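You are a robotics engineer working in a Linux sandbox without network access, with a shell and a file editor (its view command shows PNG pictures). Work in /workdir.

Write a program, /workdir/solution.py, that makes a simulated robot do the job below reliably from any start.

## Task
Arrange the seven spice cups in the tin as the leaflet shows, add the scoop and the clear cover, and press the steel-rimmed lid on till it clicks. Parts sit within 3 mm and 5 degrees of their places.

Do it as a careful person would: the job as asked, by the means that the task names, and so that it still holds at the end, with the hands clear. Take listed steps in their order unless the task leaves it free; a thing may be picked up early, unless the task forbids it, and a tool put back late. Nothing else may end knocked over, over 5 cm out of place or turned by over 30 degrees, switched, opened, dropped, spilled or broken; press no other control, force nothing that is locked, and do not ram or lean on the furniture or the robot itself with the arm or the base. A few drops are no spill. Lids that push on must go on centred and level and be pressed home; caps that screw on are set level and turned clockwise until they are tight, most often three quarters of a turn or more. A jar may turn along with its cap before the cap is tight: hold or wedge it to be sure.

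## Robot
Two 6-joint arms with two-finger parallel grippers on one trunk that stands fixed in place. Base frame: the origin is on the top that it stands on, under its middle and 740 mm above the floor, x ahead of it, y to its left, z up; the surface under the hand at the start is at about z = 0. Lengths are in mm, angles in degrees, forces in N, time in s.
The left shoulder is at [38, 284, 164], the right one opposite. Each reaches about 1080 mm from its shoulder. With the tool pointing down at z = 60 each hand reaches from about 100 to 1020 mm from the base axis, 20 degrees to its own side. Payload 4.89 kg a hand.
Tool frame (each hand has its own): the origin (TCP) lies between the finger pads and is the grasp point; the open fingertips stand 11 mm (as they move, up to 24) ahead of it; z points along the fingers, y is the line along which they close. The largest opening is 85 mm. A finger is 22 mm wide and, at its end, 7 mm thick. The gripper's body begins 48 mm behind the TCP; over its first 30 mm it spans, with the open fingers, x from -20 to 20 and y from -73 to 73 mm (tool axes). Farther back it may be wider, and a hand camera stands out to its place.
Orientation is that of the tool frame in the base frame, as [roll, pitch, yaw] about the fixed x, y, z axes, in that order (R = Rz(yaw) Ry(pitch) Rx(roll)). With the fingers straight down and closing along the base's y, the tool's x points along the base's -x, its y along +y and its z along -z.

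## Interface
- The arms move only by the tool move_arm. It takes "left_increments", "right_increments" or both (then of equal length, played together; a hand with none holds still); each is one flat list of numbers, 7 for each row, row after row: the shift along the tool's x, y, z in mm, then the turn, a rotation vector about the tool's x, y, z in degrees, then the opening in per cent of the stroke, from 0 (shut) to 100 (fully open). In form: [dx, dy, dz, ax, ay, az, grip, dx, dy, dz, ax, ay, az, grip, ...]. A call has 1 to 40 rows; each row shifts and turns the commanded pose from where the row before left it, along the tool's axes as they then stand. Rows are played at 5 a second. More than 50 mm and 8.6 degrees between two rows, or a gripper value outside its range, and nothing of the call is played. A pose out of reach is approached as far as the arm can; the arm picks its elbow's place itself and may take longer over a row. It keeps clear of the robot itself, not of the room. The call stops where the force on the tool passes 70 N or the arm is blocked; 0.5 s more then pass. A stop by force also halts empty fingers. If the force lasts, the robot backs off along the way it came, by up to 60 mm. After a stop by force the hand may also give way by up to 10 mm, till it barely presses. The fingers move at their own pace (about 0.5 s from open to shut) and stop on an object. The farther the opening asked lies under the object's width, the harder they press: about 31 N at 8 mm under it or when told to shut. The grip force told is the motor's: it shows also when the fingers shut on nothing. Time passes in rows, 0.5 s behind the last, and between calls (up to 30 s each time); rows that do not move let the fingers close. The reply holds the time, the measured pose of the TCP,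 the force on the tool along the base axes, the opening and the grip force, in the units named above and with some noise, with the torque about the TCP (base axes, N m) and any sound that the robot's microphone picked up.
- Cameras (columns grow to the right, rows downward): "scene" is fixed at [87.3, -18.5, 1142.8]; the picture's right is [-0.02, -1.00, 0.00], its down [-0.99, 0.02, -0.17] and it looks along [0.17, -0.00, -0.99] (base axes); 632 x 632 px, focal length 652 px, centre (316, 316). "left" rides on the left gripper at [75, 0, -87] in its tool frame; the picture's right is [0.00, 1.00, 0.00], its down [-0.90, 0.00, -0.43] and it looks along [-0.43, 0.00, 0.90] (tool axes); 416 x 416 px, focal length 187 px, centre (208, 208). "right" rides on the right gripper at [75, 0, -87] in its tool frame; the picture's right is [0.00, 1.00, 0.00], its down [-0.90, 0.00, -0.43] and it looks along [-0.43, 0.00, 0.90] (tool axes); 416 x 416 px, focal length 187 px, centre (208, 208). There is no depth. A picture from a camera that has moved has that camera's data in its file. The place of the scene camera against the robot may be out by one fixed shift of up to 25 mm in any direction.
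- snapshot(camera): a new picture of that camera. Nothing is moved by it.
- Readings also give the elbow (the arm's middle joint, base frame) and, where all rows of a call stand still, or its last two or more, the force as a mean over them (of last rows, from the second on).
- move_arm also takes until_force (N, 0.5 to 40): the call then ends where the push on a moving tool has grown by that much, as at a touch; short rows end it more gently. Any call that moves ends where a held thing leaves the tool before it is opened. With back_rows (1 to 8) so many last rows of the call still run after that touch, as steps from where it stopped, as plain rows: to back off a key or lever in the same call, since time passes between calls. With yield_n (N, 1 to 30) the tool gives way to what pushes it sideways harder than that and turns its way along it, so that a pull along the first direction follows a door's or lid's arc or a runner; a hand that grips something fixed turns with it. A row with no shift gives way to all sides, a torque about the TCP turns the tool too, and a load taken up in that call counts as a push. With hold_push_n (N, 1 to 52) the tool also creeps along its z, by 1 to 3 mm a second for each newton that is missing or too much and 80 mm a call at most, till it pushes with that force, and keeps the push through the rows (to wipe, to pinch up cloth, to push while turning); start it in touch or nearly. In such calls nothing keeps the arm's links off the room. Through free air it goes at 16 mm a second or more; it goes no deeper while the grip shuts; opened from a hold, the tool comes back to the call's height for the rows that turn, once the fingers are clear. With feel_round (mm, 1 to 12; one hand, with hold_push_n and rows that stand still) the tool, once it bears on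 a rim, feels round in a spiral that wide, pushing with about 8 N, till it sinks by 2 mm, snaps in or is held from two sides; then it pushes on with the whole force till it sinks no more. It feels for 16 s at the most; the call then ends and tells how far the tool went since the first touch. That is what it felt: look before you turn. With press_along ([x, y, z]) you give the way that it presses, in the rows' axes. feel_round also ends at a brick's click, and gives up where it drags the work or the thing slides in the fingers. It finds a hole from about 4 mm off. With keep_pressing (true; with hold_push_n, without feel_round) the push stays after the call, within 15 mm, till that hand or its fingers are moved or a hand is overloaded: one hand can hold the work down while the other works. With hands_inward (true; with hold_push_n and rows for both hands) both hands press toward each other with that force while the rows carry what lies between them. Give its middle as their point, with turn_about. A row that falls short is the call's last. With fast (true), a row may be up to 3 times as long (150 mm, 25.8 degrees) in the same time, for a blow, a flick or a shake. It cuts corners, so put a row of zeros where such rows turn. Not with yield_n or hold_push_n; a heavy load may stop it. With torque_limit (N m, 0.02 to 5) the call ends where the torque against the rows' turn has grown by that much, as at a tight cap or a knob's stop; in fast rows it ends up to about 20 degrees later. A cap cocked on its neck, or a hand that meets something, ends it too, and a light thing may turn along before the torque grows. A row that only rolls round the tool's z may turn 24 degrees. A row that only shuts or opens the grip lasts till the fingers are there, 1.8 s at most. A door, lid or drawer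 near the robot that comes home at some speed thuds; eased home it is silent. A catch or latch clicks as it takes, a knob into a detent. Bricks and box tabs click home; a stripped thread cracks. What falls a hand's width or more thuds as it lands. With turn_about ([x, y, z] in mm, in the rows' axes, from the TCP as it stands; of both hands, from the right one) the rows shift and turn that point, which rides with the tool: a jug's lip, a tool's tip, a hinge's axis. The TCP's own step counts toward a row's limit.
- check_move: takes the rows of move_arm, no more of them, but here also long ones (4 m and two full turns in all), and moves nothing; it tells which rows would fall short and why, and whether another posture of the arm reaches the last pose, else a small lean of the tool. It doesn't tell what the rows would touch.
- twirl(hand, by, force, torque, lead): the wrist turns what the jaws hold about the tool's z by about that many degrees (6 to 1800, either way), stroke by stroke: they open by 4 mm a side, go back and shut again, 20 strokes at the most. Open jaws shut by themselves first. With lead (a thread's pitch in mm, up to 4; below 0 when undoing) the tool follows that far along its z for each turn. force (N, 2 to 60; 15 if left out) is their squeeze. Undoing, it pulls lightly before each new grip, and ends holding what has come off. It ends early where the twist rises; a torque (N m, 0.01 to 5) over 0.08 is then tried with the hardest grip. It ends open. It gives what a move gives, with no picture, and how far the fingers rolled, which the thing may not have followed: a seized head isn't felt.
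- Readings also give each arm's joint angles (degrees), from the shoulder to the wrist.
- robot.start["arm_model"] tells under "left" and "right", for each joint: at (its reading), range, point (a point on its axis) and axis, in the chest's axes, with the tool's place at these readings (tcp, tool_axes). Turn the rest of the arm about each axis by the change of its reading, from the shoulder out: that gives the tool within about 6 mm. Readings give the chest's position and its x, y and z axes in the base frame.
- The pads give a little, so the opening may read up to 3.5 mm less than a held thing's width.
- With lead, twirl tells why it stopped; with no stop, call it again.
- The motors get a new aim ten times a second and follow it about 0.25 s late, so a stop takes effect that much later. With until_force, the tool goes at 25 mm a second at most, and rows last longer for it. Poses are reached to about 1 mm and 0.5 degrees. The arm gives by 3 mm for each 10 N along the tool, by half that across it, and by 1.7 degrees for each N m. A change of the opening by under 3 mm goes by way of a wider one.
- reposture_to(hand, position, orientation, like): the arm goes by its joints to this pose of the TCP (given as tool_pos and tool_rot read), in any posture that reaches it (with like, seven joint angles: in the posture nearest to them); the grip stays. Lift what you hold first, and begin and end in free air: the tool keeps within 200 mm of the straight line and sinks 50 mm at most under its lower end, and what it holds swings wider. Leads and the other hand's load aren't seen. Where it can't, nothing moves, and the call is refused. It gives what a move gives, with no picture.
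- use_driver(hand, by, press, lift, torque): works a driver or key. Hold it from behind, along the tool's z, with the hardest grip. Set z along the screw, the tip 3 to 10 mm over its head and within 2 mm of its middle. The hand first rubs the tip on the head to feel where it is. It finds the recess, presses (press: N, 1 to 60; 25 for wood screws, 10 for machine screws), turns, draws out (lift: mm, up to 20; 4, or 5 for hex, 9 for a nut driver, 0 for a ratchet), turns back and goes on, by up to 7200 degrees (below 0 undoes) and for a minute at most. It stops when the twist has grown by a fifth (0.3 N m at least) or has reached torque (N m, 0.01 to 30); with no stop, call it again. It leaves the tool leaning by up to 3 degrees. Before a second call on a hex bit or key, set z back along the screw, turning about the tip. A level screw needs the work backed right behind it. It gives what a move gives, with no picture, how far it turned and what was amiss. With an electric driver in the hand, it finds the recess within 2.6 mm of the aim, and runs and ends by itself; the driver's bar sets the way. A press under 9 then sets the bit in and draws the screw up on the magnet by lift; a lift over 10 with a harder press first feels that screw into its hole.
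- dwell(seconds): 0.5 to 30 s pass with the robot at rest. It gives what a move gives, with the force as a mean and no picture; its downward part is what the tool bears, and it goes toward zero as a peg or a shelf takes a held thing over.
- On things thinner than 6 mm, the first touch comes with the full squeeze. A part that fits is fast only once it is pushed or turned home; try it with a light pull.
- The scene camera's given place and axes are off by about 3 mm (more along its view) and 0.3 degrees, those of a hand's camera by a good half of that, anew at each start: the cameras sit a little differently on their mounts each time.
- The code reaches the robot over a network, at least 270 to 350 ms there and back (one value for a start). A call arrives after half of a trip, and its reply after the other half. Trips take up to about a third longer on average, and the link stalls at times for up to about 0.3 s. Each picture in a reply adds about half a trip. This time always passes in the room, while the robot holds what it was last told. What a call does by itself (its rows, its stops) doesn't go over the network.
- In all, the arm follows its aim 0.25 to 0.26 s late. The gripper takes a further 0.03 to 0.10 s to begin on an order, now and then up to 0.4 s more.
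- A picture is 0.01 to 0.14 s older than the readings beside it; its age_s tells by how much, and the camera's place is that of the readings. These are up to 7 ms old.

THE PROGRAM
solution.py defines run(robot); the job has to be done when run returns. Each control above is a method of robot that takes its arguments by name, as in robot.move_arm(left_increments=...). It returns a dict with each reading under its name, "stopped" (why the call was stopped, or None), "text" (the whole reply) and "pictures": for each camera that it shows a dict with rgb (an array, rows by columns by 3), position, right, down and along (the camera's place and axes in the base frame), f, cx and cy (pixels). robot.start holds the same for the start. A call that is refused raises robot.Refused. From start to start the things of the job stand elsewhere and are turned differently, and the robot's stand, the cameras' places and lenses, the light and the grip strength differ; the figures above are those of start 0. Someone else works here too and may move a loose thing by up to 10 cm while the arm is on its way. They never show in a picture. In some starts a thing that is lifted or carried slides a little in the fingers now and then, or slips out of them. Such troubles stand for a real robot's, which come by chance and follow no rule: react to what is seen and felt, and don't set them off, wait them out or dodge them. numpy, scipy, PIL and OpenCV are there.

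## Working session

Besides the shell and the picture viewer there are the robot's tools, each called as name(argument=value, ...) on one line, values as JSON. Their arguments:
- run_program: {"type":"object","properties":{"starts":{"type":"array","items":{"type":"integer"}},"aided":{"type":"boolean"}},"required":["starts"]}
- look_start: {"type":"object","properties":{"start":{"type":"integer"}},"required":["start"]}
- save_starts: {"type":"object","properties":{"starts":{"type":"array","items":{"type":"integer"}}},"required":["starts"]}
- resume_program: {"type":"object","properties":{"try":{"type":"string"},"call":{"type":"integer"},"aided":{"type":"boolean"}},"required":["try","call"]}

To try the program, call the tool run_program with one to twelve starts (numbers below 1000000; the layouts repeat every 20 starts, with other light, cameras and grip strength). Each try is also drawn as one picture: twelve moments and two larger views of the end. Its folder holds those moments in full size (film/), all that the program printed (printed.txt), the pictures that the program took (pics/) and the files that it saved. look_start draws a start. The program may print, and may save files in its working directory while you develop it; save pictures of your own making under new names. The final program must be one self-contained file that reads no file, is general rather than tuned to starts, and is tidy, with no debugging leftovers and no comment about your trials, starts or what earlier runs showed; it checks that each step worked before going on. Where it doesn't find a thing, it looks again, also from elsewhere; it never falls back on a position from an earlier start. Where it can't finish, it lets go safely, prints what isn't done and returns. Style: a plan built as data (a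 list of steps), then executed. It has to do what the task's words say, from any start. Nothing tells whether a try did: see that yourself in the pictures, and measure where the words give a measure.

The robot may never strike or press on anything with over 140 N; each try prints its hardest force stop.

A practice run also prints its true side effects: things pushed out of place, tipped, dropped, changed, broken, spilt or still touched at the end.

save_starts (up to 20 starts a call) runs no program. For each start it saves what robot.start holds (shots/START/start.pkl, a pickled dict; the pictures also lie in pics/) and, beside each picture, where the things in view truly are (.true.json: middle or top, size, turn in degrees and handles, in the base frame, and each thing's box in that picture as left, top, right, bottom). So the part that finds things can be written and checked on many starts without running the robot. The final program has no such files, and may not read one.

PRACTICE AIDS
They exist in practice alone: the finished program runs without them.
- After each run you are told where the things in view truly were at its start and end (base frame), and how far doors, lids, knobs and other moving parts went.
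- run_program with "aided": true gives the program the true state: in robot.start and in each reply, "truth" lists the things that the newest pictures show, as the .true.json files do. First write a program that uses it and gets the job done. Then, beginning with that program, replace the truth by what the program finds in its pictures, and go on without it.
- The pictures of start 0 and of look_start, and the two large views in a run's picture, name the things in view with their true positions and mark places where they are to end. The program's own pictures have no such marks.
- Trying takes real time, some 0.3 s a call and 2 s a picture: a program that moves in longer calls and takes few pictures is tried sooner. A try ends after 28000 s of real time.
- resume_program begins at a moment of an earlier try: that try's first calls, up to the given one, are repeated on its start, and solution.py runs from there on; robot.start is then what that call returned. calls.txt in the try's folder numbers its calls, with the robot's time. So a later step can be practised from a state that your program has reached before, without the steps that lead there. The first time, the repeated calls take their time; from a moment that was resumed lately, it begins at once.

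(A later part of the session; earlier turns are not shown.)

run_program(starts=[2,4,5,6,8,9,10,11,13,14,17,20], aided=true)

```text
start 2: the program ran to its end; ended at 1027 s after 542 calls; force stops 0; side effects: none; picture: runs/020_start2/film.png
truly, at the start (base frame, mm): round spice tin middle [374.0, -4.0, 36.0], turned -93.0 degrees; salt cup middle [316.0, 262.0, 25.0], turned -141.0 degrees; turmeric cup middle [66.0, 223.0, 21.0], turned -62.0 degrees; mustard seed cup middle [449.0, 354.0, 25.0], turned 90.0 degrees; chilli cup middle [169.0, 78.0, 21.0], turned 32.0 degrees; fennel cup middle [271.0, 354.0, 25.0], turned 90.0 degrees; cumin cup middle [432.0, 212.0, 25.0], turned 168.0 degrees; sesame cup middle [360.0, 354.0, 25.0], turned 90.0 degrees; spice scoop middle [566.0, 359.0, 8.0], turned -4.0 degrees; clear inner cover middle [290.0, -255.0, 15.0], turned 92.0 degrees; steel-rimmed lid middle [498.0, -249.0, 23.0], turned 92.0 degrees; spice tin leaflet middle [664.0, 100.0, 133.0], turned -91.0 degrees; yellow dishcloth middle [490.0, 556.0, 18.0]; long maroon tray middle [398.0, -252.0, 7.0], turned -88.0 degrees; square blue tray middle [360.0, 265.0, 7.0], turned -90.0 degrees; red checked cloth middle [302.0, 570.0, 24.0]
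truly, at the end (base frame, mm): round spice tin middle [377.0, -6.0, 36.0], turned -92.0 degrees; salt cup middle [378.0, -8.0, 25.0], turned -173.0 degrees; turmeric cup middle [378.0, -66.0, 25.0], turned -62.0 degrees; mustard seed cup middle [429.0, -36.0, 25.0], turned 21.0 degrees; chilli cup middle [429.0, 25.0, 25.0], turned -10.0 degrees; fennel cup middle [376.0, 54.0, 25.0], turned 109.0 degrees; cumin cup middle [325.0, 24.0, 25.0], turned 82.0 degrees; sesame cup middle [326.0, -36.0, 25.0], turned -41.0 degrees; spice scoop middle [377.0, -8.0, 36.0], turned -90.0 degrees; clear inner cover middle [378.0, -6.0, 57.0], turned 121.0 degrees; steel-rimmed lid middle [377.0, -6.0, 79.0], turned 106.0 degrees; spice tin leaflet middle [664.0, 100.0, 133.0], turned -91.0 degrees; long maroon tray middle [398.0, -252.0, 7.0], turned -88.0 degrees; square blue tray middle [360.0, 265.0, 7.0], turned -90.0 degrees
mustard seed: the fingers met something on the way down
lid: stopped in row 6 (left hand): the held thing left the tool
The tin is filled and its lid has clicked home.

start 4: the program ran to its end; ended at 990 s after 531 calls; force stops 0; side effects: none; picture: runs/020_start4/film.png
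truly, at the start (base frame, mm): round spice tin middle [369.0, -120.0, 36.0], turned -95.0 degrees; salt cup middle [453.0, 69.0, 25.0], turned 90.0 degrees; turmeric cup middle [276.0, 159.0, 25.0], turned 90.0 degrees; mustard seed cup middle [454.0, 247.0, 25.0], turned 90.0 degrees; chilli cup middle [275.0, 70.0, 25.0], turned 90.0 degrees; fennel cup middle [154.0, 55.0, 21.0], turned -24.0 degrees; cumin cup middle [454.0, 158.0, 25.0], turned 90.0 degrees; sesame cup middle [365.0, 247.0, 25.0], turned 90.0 degrees; spice scoop middle [574.0, 312.0, 8.0], turned -28.0 degrees; clear inner cover middle [309.0, -348.0, 15.0], turned 90.0 degrees; steel-rimmed lid middle [517.0, -347.0, 23.0], turned 90.0 degrees; spice tin leaflet middle [664.0, 57.0, 133.0], turned -91.0 degrees; square blue tray middle [365.0, 158.0, 7.0], turned -90.0 degrees; yellow dishcloth middle [490.0, 456.0, 18.0]; long maroon tray middle [417.0, -347.0, 7.0], turned -90.0 degrees; red checked cloth middle [302.0, 470.0, 24.0]
truly, at the end (base frame, mm): round spice tin middle [369.0, -119.0, 36.0], turned -95.0 degrees; salt cup middle [370.0, -120.0, 25.0], turned 75.0 degrees; turmeric cup middle [369.0, -179.0, 25.0], turned 106.0 degrees; mustard seed cup middle [420.0, -149.0, 25.0], turned 8.0 degrees; chilli cup middle [421.0, -90.0, 25.0], turned 66.0 degrees; fennel cup middle [369.0, -58.0, 25.0], turned -6.0 degrees; cumin cup middle [318.0, -88.0, 25.0], turned 5.0 degrees; sesame cup middle [317.0, -150.0, 25.0], turned 50.0 degrees; spice scoop middle [370.0, -119.0, 36.0], turned -91.0 degrees; clear inner cover middle [369.0, -119.0, 57.0], turned 90.0 degrees; steel-rimmed lid middle [369.0, -119.0, 79.0], turned 120.0 degrees; long maroon tray middle [417.0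, -347.0, 7.0], turned -90.0 degrees; square blue tray middle [365.0, 158.0, 7.0], turned -90.0 degrees; spice tin leaflet middle [665.0, 56.0, 133.0], turned -91.0 degrees
mustard seed: the tin is not where it was
scoop: something is in the hand's way
The tin is filled and its lid has clicked home.

start 5: the program ran to its end; ended at 1697 s after 893 calls; force stops 0; side effects: none; picture: runs/020_start5/film.png
truly, at the start (base frame, mm): round spice tin middle [375.0, 41.0, 36.0], turned -92.0 degrees; salt cup middle [449.0, 226.0, 25.0], turned 90.0 degrees; turmeric cup middle [161.0, 11.0, 21.0], turned -92.0 degrees; mustard seed cup middle [449.0, 404.0, 25.0], turned 90.0 degrees; chilli cup middle [344.0, 281.0, 25.0], turned -12.0 degrees; fennel cup middle [271.0, 404.0, 25.0], turned 90.0 degrees; cumin cup middle [449.0, 315.0, 25.0], turned 90.0 degrees; sesame cup middle [360.0, 404.0, 25.0], turned 90.0 degrees; spice scoop middle [141.0, 161.0, 8.0], turned 131.0 degrees; clear inner cover middle [298.0, -197.0, 15.0], turned 90.0 degrees; steel-rimmed lid middle [506.0, -197.0, 23.0], turned 90.0 degrees; spice tin leaflet middle [638.0, 195.0, 133.0], turned -90.0 degrees; yellow dishcloth middle [490.0, 606.0, 18.0]; square blue tray middle [360.0, 315.0, 7.0], turned -90.0 degrees; long maroon tray middle [406.0, -197.0, 7.0], turned -90.0 degrees; stone mortar middle [700.0, -390.0, 45.0], turned -90.0 degrees
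truly, at the end (base frame, mm): round spice tin middle [376.0, 40.0, 36.0], turned -91.0 degrees; salt cup middle [377.0, 38.0, 25.0], turned 77.0 degrees; turmeric cup middle [376.0, -20.0, 25.0], turned -74.0 degrees; mustard seed cup middle [427.0, 9.0, 25.0], turned 39.0 degrees; chilli cup middle [427.0, 70.0, 25.0], turned -40.0 degrees; fennel cup middle [376.0, 100.0, 25.0], turned -175.0 degrees; cumin cup middle [323.0, 72.0, 25.0], turned 4.0 degrees; sesame cup middle [323.0, 11.0, 25.0], turned 109.0 degrees; spice scoop middle [377.0, 40.0, 36.0], turned -90.0 degrees; clear inner cover middle [375.0, 41.0, 57.0], turned 105.0 degrees; steel-rimmed lid middle [376.0, 40.0, 79.0], turned 105.0 degrees; spice tin leaflet middle [638.0, 195.0, 133.0], turned -90.0 degrees; long maroon tray middle [406.0, -197.0, 7.0], turned -90.0 degrees; square blue tray middle [360.0, 315.0, 7.0], turned -90.0 degrees
nudge salt 3.1
nudge salt 2.8
nudge salt 2.8
nudge fennel 2.7
chilli: the tin is not where it was
chilli: the tin is not where it was
chilli: the tin is not where it was
turmeric: the tin is not where it was
nudge turmeric 2.1
The tin is filled and its lid has clicked home.

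start 6: the program ran to its end; ended at 1555 s after 872 calls; force stops 0; side effects: none; picture: runs/020_start6/film.png
truly, at the start (base frame, mm): round spice tin middle [282.0, -92.0, 36.0], turned 4.0 degrees; salt cup middle [449.0, 76.0, 25.0], turned 90.0 degrees; turmeric cup middle [271.0, 165.0, 25.0], turned 90.0 degrees; mustard seed cup middle [449.0, 254.0, 25.0], turned 90.0 degrees; chilli cup middle [271.0, 76.0, 25.0], turned 90.0 degrees; fennel cup middle [271.0, 254.0, 25.0], turned 90.0 degrees; cumin cup middle [449.0, 165.0, 25.0], turned 90.0 degrees; sesame cup middle [360.0, 254.0, 25.0], turned 90.0 degrees; spice scoop middle [526.0, -66.0, 8.0], turned -95.0 degrees; clear inner cover middle [296.0, -347.0, 15.0], turned 91.0 degrees; steel-rimmed lid middle [504.0, -342.0, 23.0], turned 91.0 degrees; spice tin leaflet middle [662.0, 4.0, 133.0], turned -91.0 degrees; long maroon tray middle [404.0, -345.0, 7.0], turned -89.0 degrees; square blue tray middle [360.0, 165.0, 7.0], turned -90.0 degrees
truly, at the end (base frame, mm): round spice tin middle [283.0, -91.0, 36.0], turned 5.0 degrees; salt cup middle [284.0, -90.0, 25.0], turned 75.0 degrees; turmeric cup middle [283.0, -149.0, 25.0], turned 105.0 degrees; mustard seed cup middle [335.0, -119.0, 25.0], turned 5.0 degrees; chilli cup middle [334.0, -59.0, 25.0], turned 54.0 degrees; fennel cup middle [283.0, -30.0, 25.0], turned 112.0 degrees; cumin cup middle [231.0, -60.0, 25.0], turned 7.0 degrees; sesame cup middle [231.0, -120.0, 25.0], turned 66.0 degrees; spice scoop middle [284.0, -91.0, 36.0], turned -89.0 degrees; clear inner cover middle [283.0, -91.0, 57.0], turned 91.0 degrees; steel-rimmed lid middle [283.0, -91.0, 79.0], turned 121.0 degrees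; square blue tray middle [360.0, 165.0, 7.0], turned -90.0 degrees; long maroon tray middle [404.0, -345.0, 7.0], turned -89.0 degrees; spice tin leaflet middle [662.0, 4.0, 133.0], turned -91.0 degrees
salt: the tin is not where it was
salt: the tin is not where it was
salt: the tin is not where it was
nudge sesame 2.1
nudge cumin 2.3
nudge fennel 3.1
chilli: the tin is not where it was
chilli: the tin is not where it was
chilli: the tin is not where it was
chilli: the tin is not where it was
The tin is filled and its lid has clicked home.

start 8: the program ran to its end; ended at 1194 s after 650 calls; force stops 0; side effects: none; picture: runs/020_start8/film.png
truly, at the start (base frame, mm): round spice tin middle [408.0, -48.0, 36.0], turned -93.0 degrees; salt cup middle [449.0, 126.0, 25.0], turned 90.0 degrees; turmeric cup middle [271.0, 215.0, 25.0], turned 90.0 degrees; mustard seed cup middle [449.0, 304.0, 25.0], turned 90.0 degrees; chilli cup middle [162.0, 28.0, 21.0], turned 81.0 degrees; fennel cup middle [154.0, 153.0, 21.0], turned 5.0 degrees; cumin cup middle [449.0, 215.0, 25.0], turned 90.0 degrees; sesame cup middle [360.0, 304.0, 25.0], turned 90.0 degrees; spice scoop middle [554.0, 351.0, 8.0], turned -147.0 degrees; clear inner cover middle [293.0, -293.0, 15.0], turned 89.0 degrees; steel-rimmed lid middle [501.0, -296.0, 23.0], turned 89.0 degrees; spice tin leaflet middle [619.0, 61.0, 133.0], turned -89.0 degrees; yellow dishcloth middle [490.0, 506.0, 18.0]; long maroon tray middle [401.0, -295.0, 7.0], turned -91.0 degrees
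truly, at the end (base frame, mm): round spice tin middle [408.0, -48.0, 36.0], turned -93.0 degrees; salt cup middle [408.0, -48.0, 25.0], turned 77.0 degrees; turmeric cup middle [271.0, 215.0, 25.0], turned 90.0 degrees; mustard seed cup middle [449.0, 304.0, 25.0], turned 90.0 degrees; chilli cup middle [162.0, 28.0, 21.0], turned 81.0 degrees; fennel cup middle [151.0, 148.0, 21.0], turned 23.0 degrees; cumin cup middle [357.0, -18.0, 25.0], turned 3.0 degrees; sesame cup middle [356.0, -79.0, 25.0], turned 49.0 degrees; spice scoop middle [554.0, 351.0, 8.0], turned -147.0 degrees; clear inner cover middle [293.0, -293.0, 15.0], turned 89.0 degrees; steel-rimmed lid middle [501.0, -296.0, 23.0], turned 89.0 degrees; square blue tray middle [360.0, 215.0, 7.0], turned -90.0 degrees
fennel: the tin is not where it was
fennel: the tin is not where it was
fennel: the tin is not where it was
fennel: the tin is not where it was
fennel: the tin is not where it was
fennel: the tin is not where it was
fennel: the tin is not where it was
fennel: the tin is not where it was
fennel: the tin is not where it was
Not done: fennel, chilli, mustard seed, turmeric, scoop, cover, lid

start 9: the program ran to its end; ended at 1109 s after 614 calls; force stops 0; side effects: none; picture: runs/020_start9/film.png
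truly, at the start (base frame, mm): round spice tin middle [304.0, -54.0, 36.0], turned -90.0 degrees; salt cup middle [399.0, 126.0, 25.0], turned 90.0 degrees; turmeric cup middle [43.0, 169.0, 21.0], turned 141.0 degrees; mustard seed cup middle [399.0, 304.0, 25.0], turned 90.0 degrees; chilli cup middle [240.0, 145.0, 25.0], turned 95.0 degrees; fennel cup middle [221.0, 304.0, 25.0], turned 90.0 degrees; cumin cup middle [399.0, 215.0, 25.0], turned 90.0 degrees; sesame cup middle [310.0, 304.0, 25.0], turned 90.0 degrees; spice scoop middle [65.0, 251.0, 8.0], turned -76.0 degrees; clear inner cover middle [254.0, -287.0, 15.0], turned 91.0 degrees; steel-rimmed lid middle [462.0, -283.0, 23.0], turned 91.0 degrees; spice tin leaflet middle [590.0, 100.0, 133.0], turned -97.0 degrees; yellow dishcloth middle [440.0, 506.0, 18.0]; long maroon tray middle [362.0, -285.0, 7.0], turned -89.0 degrees; square blue tray middle [310.0, 215.0, 7.0], turned -90.0 degrees; red checked cloth middle [252.0, 520.0, 24.0]
truly, at the end (base frame, mm): round spice tin middle [305.0, -56.0, 36.0], turned -89.0 degrees; salt cup middle [305.0, -57.0, 25.0], turned 76.0 degrees; turmeric cup middle [305.0, -115.0, 25.0], turned 144.0 degrees; mustard seed cup middle [358.0, -86.0, 25.0], turned -8.0 degrees; chilli cup middle [357.0, -25.0, 25.0], turned 53.0 degrees; fennel cup middle [305.0, 3.0, 25.0], turned 114.0 degrees; cumin cup middle [252.0, -27.0, 25.0], turned -10.0 degrees; sesame cup middle [253.0, -86.0, 25.0], turned 62.0 degrees; spice scoop middle [68.0, 255.0, 8.0], turned -78.0 degrees; clear inner cover middle [254.0, -287.0, 15.0], turned 91.0 degrees; steel-rimmed lid middle [462.0, -283.0, 23.0], turned 91.0 degrees; long maroon tray middle [362.0, -285.0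, 7.0], turned -89.0 degrees; spice tin leaflet middle [590.0, 100.0, 133.0], turned -97.0 degrees; square blue tray middle [310.0, 215.0, 7.0], turned -90.0 degrees
cumin: it is not where it was
nudge salt 2.2
chilli: the tin is not where it was
scoop: the fingers did not close on it
scoop: the right hand did not get where it was sent
scoop: the fingers did not close on it
scoop: the right hand has no way to [ 57. 288. 105.]
nudge fennel 2.0
scoop: the right hand has no way to [ 57. 288. 105.]
scoop: the right hand has no way to [ 57. 288. 105.]
scoop: the right hand has no way to [ 57. 288. 105.]
scoop: the right hand has no way to [ 57. 288. 105.]
scoop: the right hand has no way to [ 57. 288. 105.]
Not done: scoop, cover, lid

start 10: the program ran to its end; ended at 1770 s after 918 calls; force stops 0; side effects: none; picture: runs/020_start10/film.png
truly, at the start (base frame, mm): round spice tin middle [369.0, -38.0, 36.0], turned -88.0 degrees; salt cup middle [307.0, 171.0, 25.0], turned 7.0 degrees; turmeric cup middle [192.0, -2.0, 21.0], turned 145.0 degrees; mustard seed cup middle [454.0, 331.0, 25.0], turned 95.0 degrees; chilli cup middle [129.0, 106.0, 21.0], turned -146.0 degrees; fennel cup middle [277.0, 316.0, 25.0], turned 95.0 degrees; cumin cup middle [402.0, 241.0, 25.0], turned 32.0 degrees; sesame cup middle [109.0, 245.0, 21.0], turned 103.0 degrees; spice scoop middle [518.0, 1.0, 8.0], turned -89.0 degrees; clear inner cover middle [282.0, -303.0, 15.0], turned 77.0 degrees; steel-rimmed lid middle [485.0, -350.0, 23.0], turned 77.0 degrees; spice tin leaflet middle [660.0, 58.0, 133.0], turned -89.0 degrees; long maroon tray middle [388.0, -327.0, 7.0], turned -103.0 degrees; square blue tray middle [373.0, 235.0, 7.0],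 turned -85.0 degrees; stone mortar middle [700.0, -490.0, 45.0], turned -90.0 degrees
truly, at the end (base frame, mm): round spice tin middle [368.0, -40.0, 36.0], turned -89.0 degrees; salt cup middle [367.0, -41.0, 25.0], turned -29.0 degrees; turmeric cup middle [368.0, -100.0, 25.0], turned 132.0 degrees; mustard seed cup middle [419.0, -71.0, 25.0], turned 52.0 degrees; chilli cup middle [419.0, -10.0, 25.0], turned 139.0 degrees; fennel cup middle [368.0, 20.0, 25.0], turned 111.0 degrees; cumin cup middle [315.0, -10.0, 25.0], turned -70.0 degrees; sesame cup middle [316.0, -68.0, 25.0], turned 45.0 degrees; spice scoop middle [366.0, -40.0, 36.0], turned -91.0 degrees; clear inner cover middle [368.0, -39.0, 57.0], turned 107.0 degrees; steel-rimmed lid middle [368.0, -40.0, 79.0], turned 122.0 degrees; spice tin leaflet middle [660.0, 58.0, 133.0], turned -89.0 degrees; square blue tray middle [373.0, 235.0, 7.0], turned -85.0 degrees; long maroon tray middle [388.0, -327.0, 7.0], turned -103.0 degrees
nudge sesame 3.1
nudge sesame 2.4
nudge sesame 2.3
chilli: the fingers met something on the way down
chilli: the tin is not where it was
mustard seed: the tin is not where it was
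nudge mustard seed 2.6
turmeric: the tin is not where it was
turmeric: the tin is not where it was
turmeric: the tin is not where it was
nudge salt 2.1
nudge salt 2.0
nudge cumin 2.1
The tin is filled and its lid has clicked home.

start 11: the program ran to its end; ended at 1249 s after 674 calls; force stops 0; side effects: none; picture: runs/020_start11/film.png
truly, at the start (base frame, mm): round spice tin middle [355.0, -35.0, 36.0], turned -92.0 degrees; salt cup middle [449.0, 126.0, 25.0], turned 90.0 degrees; turmeric cup middle [118.0, 176.0, 21.0], turned -87.0 degrees; mustard seed cup middle [449.0, 304.0, 25.0], turned 90.0 degrees; chilli cup middle [158.0, -46.0, 21.0], turned 7.0 degrees; fennel cup middle [271.0, 304.0, 25.0], turned 90.0 degrees; cumin cup middle [346.0, 197.0, 25.0], turned 149.0 degrees; sesame cup middle [360.0, 304.0, 25.0], turned 90.0 degrees; spice scoop middle [518.0, 7.0, 8.0], turned 119.0 degrees; clear inner cover middle [292.0, -310.0, 15.0], turned 90.0 degrees; steel-rimmed lid middle [500.0, -310.0, 23.0], turned 90.0 degrees; spice tin leaflet middle [655.0, 112.0, 133.0], turned -89.0 degrees; stone mortar middle [700.0, -490.0, 45.0], turned -90.0 degrees; long maroon tray middle [400.0, -310.0, 7.0], turned -90.0 degrees; lid middle [690.0, -640.0, 126.0], turned -90.0 degrees; square blue tray middle [360.0, 215.0, 7.0], turned -90.0 degrees
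truly, at the end (base frame, mm): round spice tin middle [354.0, -35.0, 36.0], turned -92.0 degrees; salt cup middle [353.0, -35.0, 25.0], turned 76.0 degrees; turmeric cup middle [118.0, 176.0, 21.0], turned -87.0 degrees; mustard seed cup middle [449.0, 304.0, 25.0], turned 90.0 degrees; chilli cup middle [158.0, -46.0, 21.0], turned 7.0 degrees; fennel cup middle [268.0, 306.0, 25.0], turned 93.0 degrees; cumin cup middle [302.0, -5.0, 25.0], turned 48.0 degrees; sesame cup middle [301.0, -65.0, 25.0], turned 63.0 degrees; spice scoop middle [518.0, 7.0, 8.0], turned 119.0 degrees; clear inner cover middle [292.0, -310.0, 15.0], turned 90.0 degrees; steel-rimmed lid middle [500.0, -310.0, 23.0], turned 90.0 degrees; square blue tray middle [360.0, 215.0, 7.0], turned -90.0 degrees; red checked cloth middle [301.0, 520.0, 24.0]; yellow dishcloth middle [490.0, 506.0, 18.0]; spice tin leaflet middle [655.0, 112.0, 133.0], turned -89.0 degrees
nudge sesame 2.0
fennel: the tin is not where it was
fennel: the tin is not where it was
fennel: the tin is not where it was
fennel: the tin is not where it was
fennel: the tin is not where it was
fennel: the tin is not where it was
fennel: the tin is not where it was
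fennel: the tin is not where it was
fennel: the tin is not where it was
Not done: fennel, chilli, mustard seed, turmeric, scoop, cover, lid

start 13: the program ran to its end; ended at 1652 s after 903 calls; force stops 0; side effects: none; picture: runs/020_start13/film.png
truly, at the start (base frame, mm): round spice tin middle [309.0, -49.0, 36.0], turned -95.0 degrees; salt cup middle [399.0, 126.0, 25.0], turned 90.0 degrees; turmeric cup middle [221.0, 215.0, 25.0], turned 90.0 degrees; mustard seed cup middle [399.0, 304.0, 25.0], turned 90.0 degrees; chilli cup middle [105.0, 15.0, 21.0], turned 36.0 degrees; fennel cup middle [221.0, 304.0, 25.0], turned 90.0 degrees; cumin cup middle [399.0, 215.0, 25.0], turned 90.0 degrees; sesame cup middle [310.0, 304.0, 25.0], turned 90.0 degrees; spice scoop middle [241.0, 377.0, 8.0], turned -17.0 degrees; clear inner cover middle [241.0, -279.0, 15.0], turned 89.0 degrees; steel-rimmed lid middle [449.0, -283.0, 23.0], turned 89.0 degrees; spice tin leaflet middle [593.0, 82.0, 133.0], turned -87.0 degrees; yellow dishcloth middle [440.0, 506.0, 18.0]; square blue tray middle [310.0, 215.0, 7.0], turned -90.0 degrees; long maroon tray middle [349.0, -281.0, 7.0], turned -91.0 degrees; red checked cloth middle [251.0, 520.0, 24.0]
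truly, at the end (base frame, mm): round spice tin middle [311.0, -51.0, 36.0], turned -94.0 degrees; salt cup middle [309.0, -51.0, 25.0], turned 78.0 degrees; turmeric cup middle [309.0, -110.0, 25.0], turned 108.0 degrees; mustard seed cup middle [361.0, -81.0, 25.0], turned -6.0 degrees; chilli cup middle [361.0, -20.0, 25.0], turned 3.0 degrees; fennel cup middle [309.0, 10.0, 25.0], turned 113.0 degrees; cumin cup middle [258.0, -21.0, 25.0], turned -11.0 degrees; sesame cup middle [258.0, -81.0, 25.0], turned 78.0 degrees; spice scoop middle [310.0, -52.0, 36.0], turned -90.0 degrees; clear inner cover middle [310.0, -50.0, 57.0], turned 89.0 degrees; steel-rimmed lid middle [311.0, -51.0, 79.0], turned 74.0 degrees; long maroon tray middle [349.0, -281.0, 7.0], turned -91.0 degrees; spice tin leaflet middle [593.0, 82.0, 133.0], turned -87.0 degrees; square blue tray middle [310.0, 215.0, 7.0], turned -90.0 degrees
chilli: the tin is not where it was
chilli: the tin is not where it was
chilli: the tin is not where it was
mustard seed: the tin is not where it was
mustard seed: the tin is not where it was
mustard seed: the tin is not where it was
mustard seed: the tin is not where it was
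mustard seed: the tin is not where it was
The tin is filled and its lid has clicked home.

start 14: the program ran to its end; ended at 1047 s after 574 calls; force stops 0; side effects: none; picture: runs/020_start14/film.png
truly, at the start (base frame, mm): round spice tin middle [401.0, -2.0, 36.0], turned 167.0 degrees; salt cup middle [449.0, 176.0, 25.0], turned 90.0 degrees; turmeric cup middle [243.0, 42.0, 21.0], turned 82.0 degrees; mustard seed cup middle [449.0, 354.0, 25.0], turned 90.0 degrees; chilli cup middle [271.0, 176.0, 25.0], turned 90.0 degrees; fennel cup middle [271.0, 354.0, 25.0], turned 90.0 degrees; cumin cup middle [449.0, 265.0, 25.0], turned 90.0 degrees; sesame cup middle [132.0, 212.0, 21.0], turned 90.0 degrees; spice scoop middle [174.0, 66.0, 8.0], turned -90.0 degrees; clear inner cover middle [303.0, -247.0, 15.0], turned 92.0 degrees; steel-rimmed lid middle [511.0, -241.0, 23.0], turned 92.0 degrees; spice tin leaflet middle [655.0, 106.0, 133.0], turned -91.0 degrees; square blue tray middle [360.0, 265.0, 7.0], turned -90.0 degrees; stone mortar middle [700.0, -440.0, 45.0], turned -90.0 degrees; long maroon tray middle [411.0, -244.0, 7.0], turned -88.0 degrees; yellow dishcloth middle [490.0, 556.0, 18.0]
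truly, at the end (base frame, mm): round spice tin middle [399.0, -4.0, 36.0], turned 166.0 degrees; salt cup middle [398.0, -5.0, 25.0], turned 80.0 degrees; turmeric cup middle [399.0, -64.0, 25.0], turned 52.0 degrees; mustard seed cup middle [451.0, -35.0, 25.0], turned 53.0 degrees; chilli cup middle [451.0, 25.0, 25.0], turned 53.0 degrees; fennel cup middle [399.0, 56.0, 25.0], turned 113.0 degrees; cumin cup middle [348.0, 26.0, 25.0], turned -15.0 degrees; sesame cup middle [346.0, -34.0, 25.0], turned 29.0 degrees; spice scoop middle [398.0, -5.0, 36.0], turned -91.0 degrees; clear inner cover middle [399.0, -3.0, 57.0], turned 121.0 degrees; steel-rimmed lid middle [370.0, -61.0, 84.0], turned 104.0 degrees; spice tin leaflet middle [655.0, 106.0, 133.0], turned -91.0 degrees; long maroon tray middle [411.0, -244.0, 7.0], turned -88.0 degrees; square blue tray middle [360.0, 265.0, 7.0], turned -90.0 degrees
nudge salt 2.2
lid: stopped in row 12 (left hand): the held thing left the tool
lid: the tin is not where it was
lid: the tin is not where it was
lid: the tin is not where it was
lid: the tin is not where it was
lid: the tin is not where it was
lid: the tin is not where it was
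lid: the tin is not where it was
lid: the tin is not where it was
Not done: lid

start 17: the program ran to its end; ended at 907 s after 488 calls; force stops 0; side effects: none; picture: runs/020_start17/film.png
truly, at the start (base frame, mm): round spice tin middle [159.0, -205.0, 36.0], turned 102.0 degrees; salt cup middle [400.0, -120.0, 21.0], turned 72.0 degrees; turmeric cup middle [327.0, 67.0, 25.0], turned 46.0 degrees; mustard seed cup middle [451.0, 168.0, 25.0], turned 91.0 degrees; chilli cup middle [462.0, -247.0, 21.0], turned 36.0 degrees; fennel cup middle [273.0, 166.0, 25.0], turned 91.0 degrees; cumin cup middle [440.0, 5.0, 25.0], turned -124.0 degrees; sesame cup middle [362.0, 167.0, 25.0], turned 91.0 degrees; spice scoop middle [153.0, 74.0, 8.0], turned -53.0 degrees; clear inner cover middle [296.0, -451.0, 15.0], turned 91.0 degrees; steel-rimmed lid middle [504.0, -449.0, 23.0], turned 91.0 degrees; spice tin leaflet middle [650.0, -26.0, 133.0], turned -89.0 degrees; long maroon tray middle [404.0, -450.0, 7.0], turned -89.0 degrees; square blue tray middle [363.0, 78.0, 7.0], turned -89.0 degrees
truly, at the end (base frame, mm): round spice tin middle [157.0, -207.0, 36.0], turned 101.0 degrees; salt cup middle [157.0, -210.0, 25.0], turned 54.0 degrees; turmeric cup middle [156.0, -268.0, 25.0], turned 17.0 degrees; mustard seed cup middle [208.0, -238.0, 25.0], turned 68.0 degrees; chilli cup middle [208.0, -177.0, 25.0], turned 103.0 degrees; fennel cup middle [158.0, -148.0, 25.0], turned 18.0 degrees; cumin cup middle [106.0, -176.0, 25.0], turned -134.0 degrees; sesame cup middle [105.0, -236.0, 25.0], turned -39.0 degrees; spice scoop middle [157.0, -209.0, 36.0], turned -90.0 degrees; clear inner cover middle [157.0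, -207.0, 57.0], turned 166.0 degrees; steel-rimmed lid middle [157.0, -207.0, 79.0], turned 166.0 degrees; long maroon tray middle [404.0, -450.0, 7.0], turned -89.0 degrees; square blue tray middle [363.0, 78.0, 7.0], turned -89.0 degrees
nudge turmeric 0.7
The tin is filled and its lid has clicked home.

start 20: the program ran to its end; ended at 942 s after 498 calls; force stops 0; side effects: none; picture: runs/020_start20/film.png
truly, at the start (base frame, mm): round spice tin middle [335.0, -88.0, 36.0], turned -3.0 degrees; salt cup middle [449.0, 76.0, 25.0], turned 90.0 degrees; turmeric cup middle [153.0, 104.0, 21.0], turned 135.0 degrees; mustard seed cup middle [449.0, 254.0, 25.0], turned 90.0 degrees; chilli cup middle [271.0, 76.0, 25.0], turned 90.0 degrees; fennel cup middle [343.0, 169.0, 25.0], turned 38.0 degrees; cumin cup middle [449.0, 165.0, 25.0], turned 90.0 degrees; sesame cup middle [360.0, 254.0, 25.0], turned 90.0 degrees; spice scoop middle [168.0, 290.0, 8.0], turned -73.0 degrees; clear inner cover middle [289.0, -355.0, 15.0], turned 87.0 degrees; steel-rimmed lid middle [497.0, -367.0, 23.0], turned 87.0 degrees; yellow dishcloth middle [490.0, 456.0, 18.0]; spice tin leaflet middle [635.0, 33.0, 133.0], turned -89.0 degrees; stone mortar middle [700.0, -540.0, 45.0], turned -90.0 degrees; long maroon tray middle [397.0, -361.0, 7.0], turned -93.0 degrees; square blue tray middle [360.0, 165.0, 7.0], turned -90.0 degrees
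truly, at the end (base frame, mm): round spice tin middle [338.0, -91.0, 36.0], turned -1.0 degrees; salt cup middle [339.0, -94.0, 25.0], turned 88.0 degrees; turmeric cup middle [340.0, -152.0, 25.0], turned 148.0 degrees; mustard seed cup middle [392.0, -119.0, 25.0], turned 7.0 degrees; chilli cup middle [390.0, -59.0, 25.0], turned 67.0 degrees; fennel cup middle [336.0, -31.0, 25.0], turned 75.0 degrees; cumin cup middle [286.0, -62.0, 25.0], turned 7.0 degrees; sesame cup middle [287.0, -121.0, 25.0], turned 51.0 degrees; spice scoop middle [340.0, -92.0, 36.0], turned -85.0 degrees; clear inner cover middle [338.0, -91.0, 57.0], turned 88.0 degrees; steel-rimmed lid middle [338.0, -91.0, 79.0], turned 133.0 degrees; spice tin leaflet middle [635.0, 33.0, 133.0], turned -89.0 degrees; square blue tray middle [360.0, 165.0, 7.0], turned -90.0 degrees; long maroon tray middle [397.0, -361.0, 7.0], turned -93.0 degrees
nudge salt 2.2
nudge sesame 2.1
The tin is filled and its lid has clicked home.
```

```bash
cd /workdir/dev; ls; cat build.sh; wc -l src/*; cat src/a_head.py src/b_parts.py
```

```text
aided.py
build.sh
data.py
devlog.py
drawlay.py
final.py
inhand.py
lay.py
layouts.pk
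leaf.png
leaf.py
leaf2.py
lib.py
m.png
m2.png
mont.py
motion.py
mounts.pk
mounts2.pk
pics.py
probe1.py
probe10.py
probe2.py
probe3.py
probe4.py
probe5.py
probe6.py
probe7.py
probe8.py
probe9.py
rep.py
sheet.py
sheet0.png
sheet12.png
sheet18.png
sheet6.png
short.py
src
t1.py
t2.py
t3.py
t4.py
t5.py
t6.py
t7.py
t8.py
t9.py
tail.py
u1.py
u2.py
u3.py
u4.py
v0.py
vis.py
#!/bin/bash
cd /workdir/dev; cat src/[a-e]_*.py > final.py
if [ "$1" = final ]; then cp final.py ../solution.py; else cat final.py tail.py $1 > ../solution.py; fi
python3 -m pyflakes final.py 2>/dev/null; python3 -m py_compile ../solution.py && wc -l final.py
   41 src/a_head.py
  109 src/b_parts.py
  183 src/c_vision.py
  180 src/d_motion.py
  452 src/e_job.py
  965 total
"""Fills the round spice tin as its leaflet shows, and closes it.

The hand cameras find the parts by their round rims and tell the spices apart by colour. Each step of PLAN
looks for its part, grips it, sets it down by touch and checks the result; a step that fails is tried again.
Lengths are in mm, angles in degrees, forces in N. Directions are measured from the base's x toward its y.
"""
from collections import Counter
from typing import Callable, NamedTuple

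import cv2
import numpy as np
from scipy import ndimage
from scipy.optimize import least_squares, linear_sum_assignment
from scipy.signal import fftconvolve
from scipy.spatial.transform import Rotation


class Setback(Exception):
    """Something did not go as planned; the step may be tried again."""


def wrap(angle):
    return (angle + 180.0) % 360.0 - 180.0


def unit(angle):
    return np.stack([np.cos(np.radians(angle)), np.sin(np.radians(angle))], axis=-1)


def bearing(v):
    return float(np.degrees(np.arctan2(v[1], v[0])))


def at(xy, z):
    return np.array([xy[0], xy[1], z], float)


def apart(a, b):
    return float(np.hypot(a[0] - b[0], a[1] - b[1]))


# ---------------------------------------------------------------- the parts
# A cue scores, along each spoke of a polar cut-out (axis 0 runs outward), how much a spot looks like a rim.

def whiteness_rise(lab, rgb):
    return ndimage.gaussian_filter1d(rgb.min(axis=2), 2.5, axis=0, order=1)


def whiteness_fall(lab, rgb):
    return -whiteness_rise(lab, rgb)


def colour_rise(lab, rgb):
    return ndimage.gaussian_filter1d(np.hypot(lab[..., 1], lab[..., 2]), 3.0, axis=0, order=1)


def bright_line(lab, rgb):
    ridge = -ndimage.gaussian_filter1d(rgb.min(axis=2), 3.75, axis=0, order=2)
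    contrast = np.linalg.norm(ndimage.gaussian_filter1d(lab, 1.25, axis=0, order=1), axis=2)
    return np.sqrt(np.maximum(ridge, 0.0)) * ndimage.gaussian_filter1d(np.sqrt(contrast), 5.0, axis=0)


class Rim(NamedTuple):
    radius: float
    height: float
    cue: Callable


class Shape(NamedTuple):
    rims: tuple         # its circles, with their heights over its foot
    height: float
    reach: float        # radius of the room that it takes
    match: float        # least outline score that counts as a sighting
    perches: tuple      # heights at which its foot can come to rest in or on the tin


TIN = Shape((Rim(92.1, 71.0, colour_rise),), 72.0, 93.0, 0.45, ())
CUP = Shape((Rim(27.95, 41.0, bright_line),), 42.0, 29.0, 0.40, (46.0,))
SCOOP = Shape((Rim(10.35, 15.3, bright_line),), 16.0, 35.0, 0.50, (28.0, 46.0))
COVER = Shape((Rim(88.3, 3.2, whiteness_fall), Rim(81.9, 3.2, whiteness_rise)), 21.0, 88.0, 0.55, (46.0, 72.0))
LID = Shape((Rim(96.2, 14.2, colour_rise), Rim(69.9, 15.8, whiteness_rise)), 38.0, 97.0, 0.45, (61.0, 72.0))

# The look of each spice: log(L + 16), a / (L + 16), b / (L + 16) in Lab colours, and the spread of the three.
SPICES = {
    "salt": (4.58, 0.01, 0.03),
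    "sesame": (4.37, 0.03, 0.31),
    "cumin": (3.88, 0.13, 0.25),
    "fennel": (4.15, -0.20, 0.39),
    "chilli": (3.99, 0.68, 0.41),
    "mustard seed": (3.68, 0.03, 0.02),
    "turmeric": (4.36, 0.15, 0.69),
}
SPICE_SPREAD = np.array([0.15, 0.04, 0.05])
SHAPES = {"tin": TIN, **dict.fromkeys(SPICES, CUP), "scoop": SCOOP, "cover": COVER, "lid": LID}

HANDLE_SPAN, HANDLE_WIDTH = (13.0, 34.0), 7.0   # of the scoop, from the middle of its bowl
GROUND = 2.0                                    # between the table's top and a tray's floor


class Place(NamedTuple):
    foot: np.ndarray        # the middle of a part's underside; of the scoop, of its bowl
    heading: float = 0.0    # the direction of the scoop's handle


# ---------------------------------------------------------------- the plan

class Grip(NamedTuple):
    out: float          # from the part's middle to the fingers, along the heading at which it is taken
    depth: float        # of the fingertips under the part's top
    opening: float      # on the way to the part
    width: float        # when it is held
    release: float
    turns: tuple        # yaws of the hand against that heading
    leans: tuple = (0.0,)


WALL = Grip(out=26.4, depth=16.0, opening=15.0, width=5.0, release=9.5, turns=(90.0, -90.0))
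WALL_TOP = WALL._replace(depth=12.0)
HANDLE = Grip(out=22.0, depth=7.0, opening=18.0, width=7.0, release=11.0, turns=(0.0, 180.0))
BOWL = Grip(out=0.0, depth=10.0, opening=34.0, width=21.0, release=30.0, turns=(0.0, 180.0))
COVER_KNOB = Grip(out=0.0, depth=14.0, opening=40.0, width=19.5, release=35.0, turns=(0.0,),
                  leans=(0.0, 8.0, -8.0, 15.0, -15.0))
LID_KNOB = COVER_KNOB._replace(opening=48.0, width=27.5, release=45.0)
ANY_WAY = tuple(range(0, 360, 30))


class Step(NamedTuple):
    part: str
    direction: float    # of its place, from the middle of the tin
    distance: float
    floor: float        # the height of its foot there
    grip: Grip
    headings: tuple     # at which it may go in; a cup's leave the outer finger a gap between the other cups
    presses: tuple = ()


PLAN = [
    Step("salt", 0.0, 0.0, 4.0, WALL, ANY_WAY),
    Step("sesame", -150.0, 60.0, 4.0, WALL, (110.0,)),
    Step("cumin", 150.0, 60.0, 4.0, WALL, (50.0,)),
    Step("fennel", 90.0, 60.0, 4.0, WALL, (-10.0,)),
    Step("chilli", 30.0, 60.0, 4.0, WALL, (-70.0,)),
    Step("mustard seed", -30.0, 60.0, 4.0, WALL, (-130.0,)),
    Step("turmeric", -90.0, 60.0, 4.0, WALL_TOP, (-15.0, -165.0)),
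    Step("scoop", 90.0, 12.0, 28.0, HANDLE, (-90.0,)),
    Step("cover", 0.0, 0.0, 46.0, COVER_KNOB, ANY_WAY),
    Step("lid", 0.0, 0.0, 61.0, LID_KNOB, ANY_WAY, presses=(12.0, 17.0, 22.0, 28.0, 35.0)),
]
```

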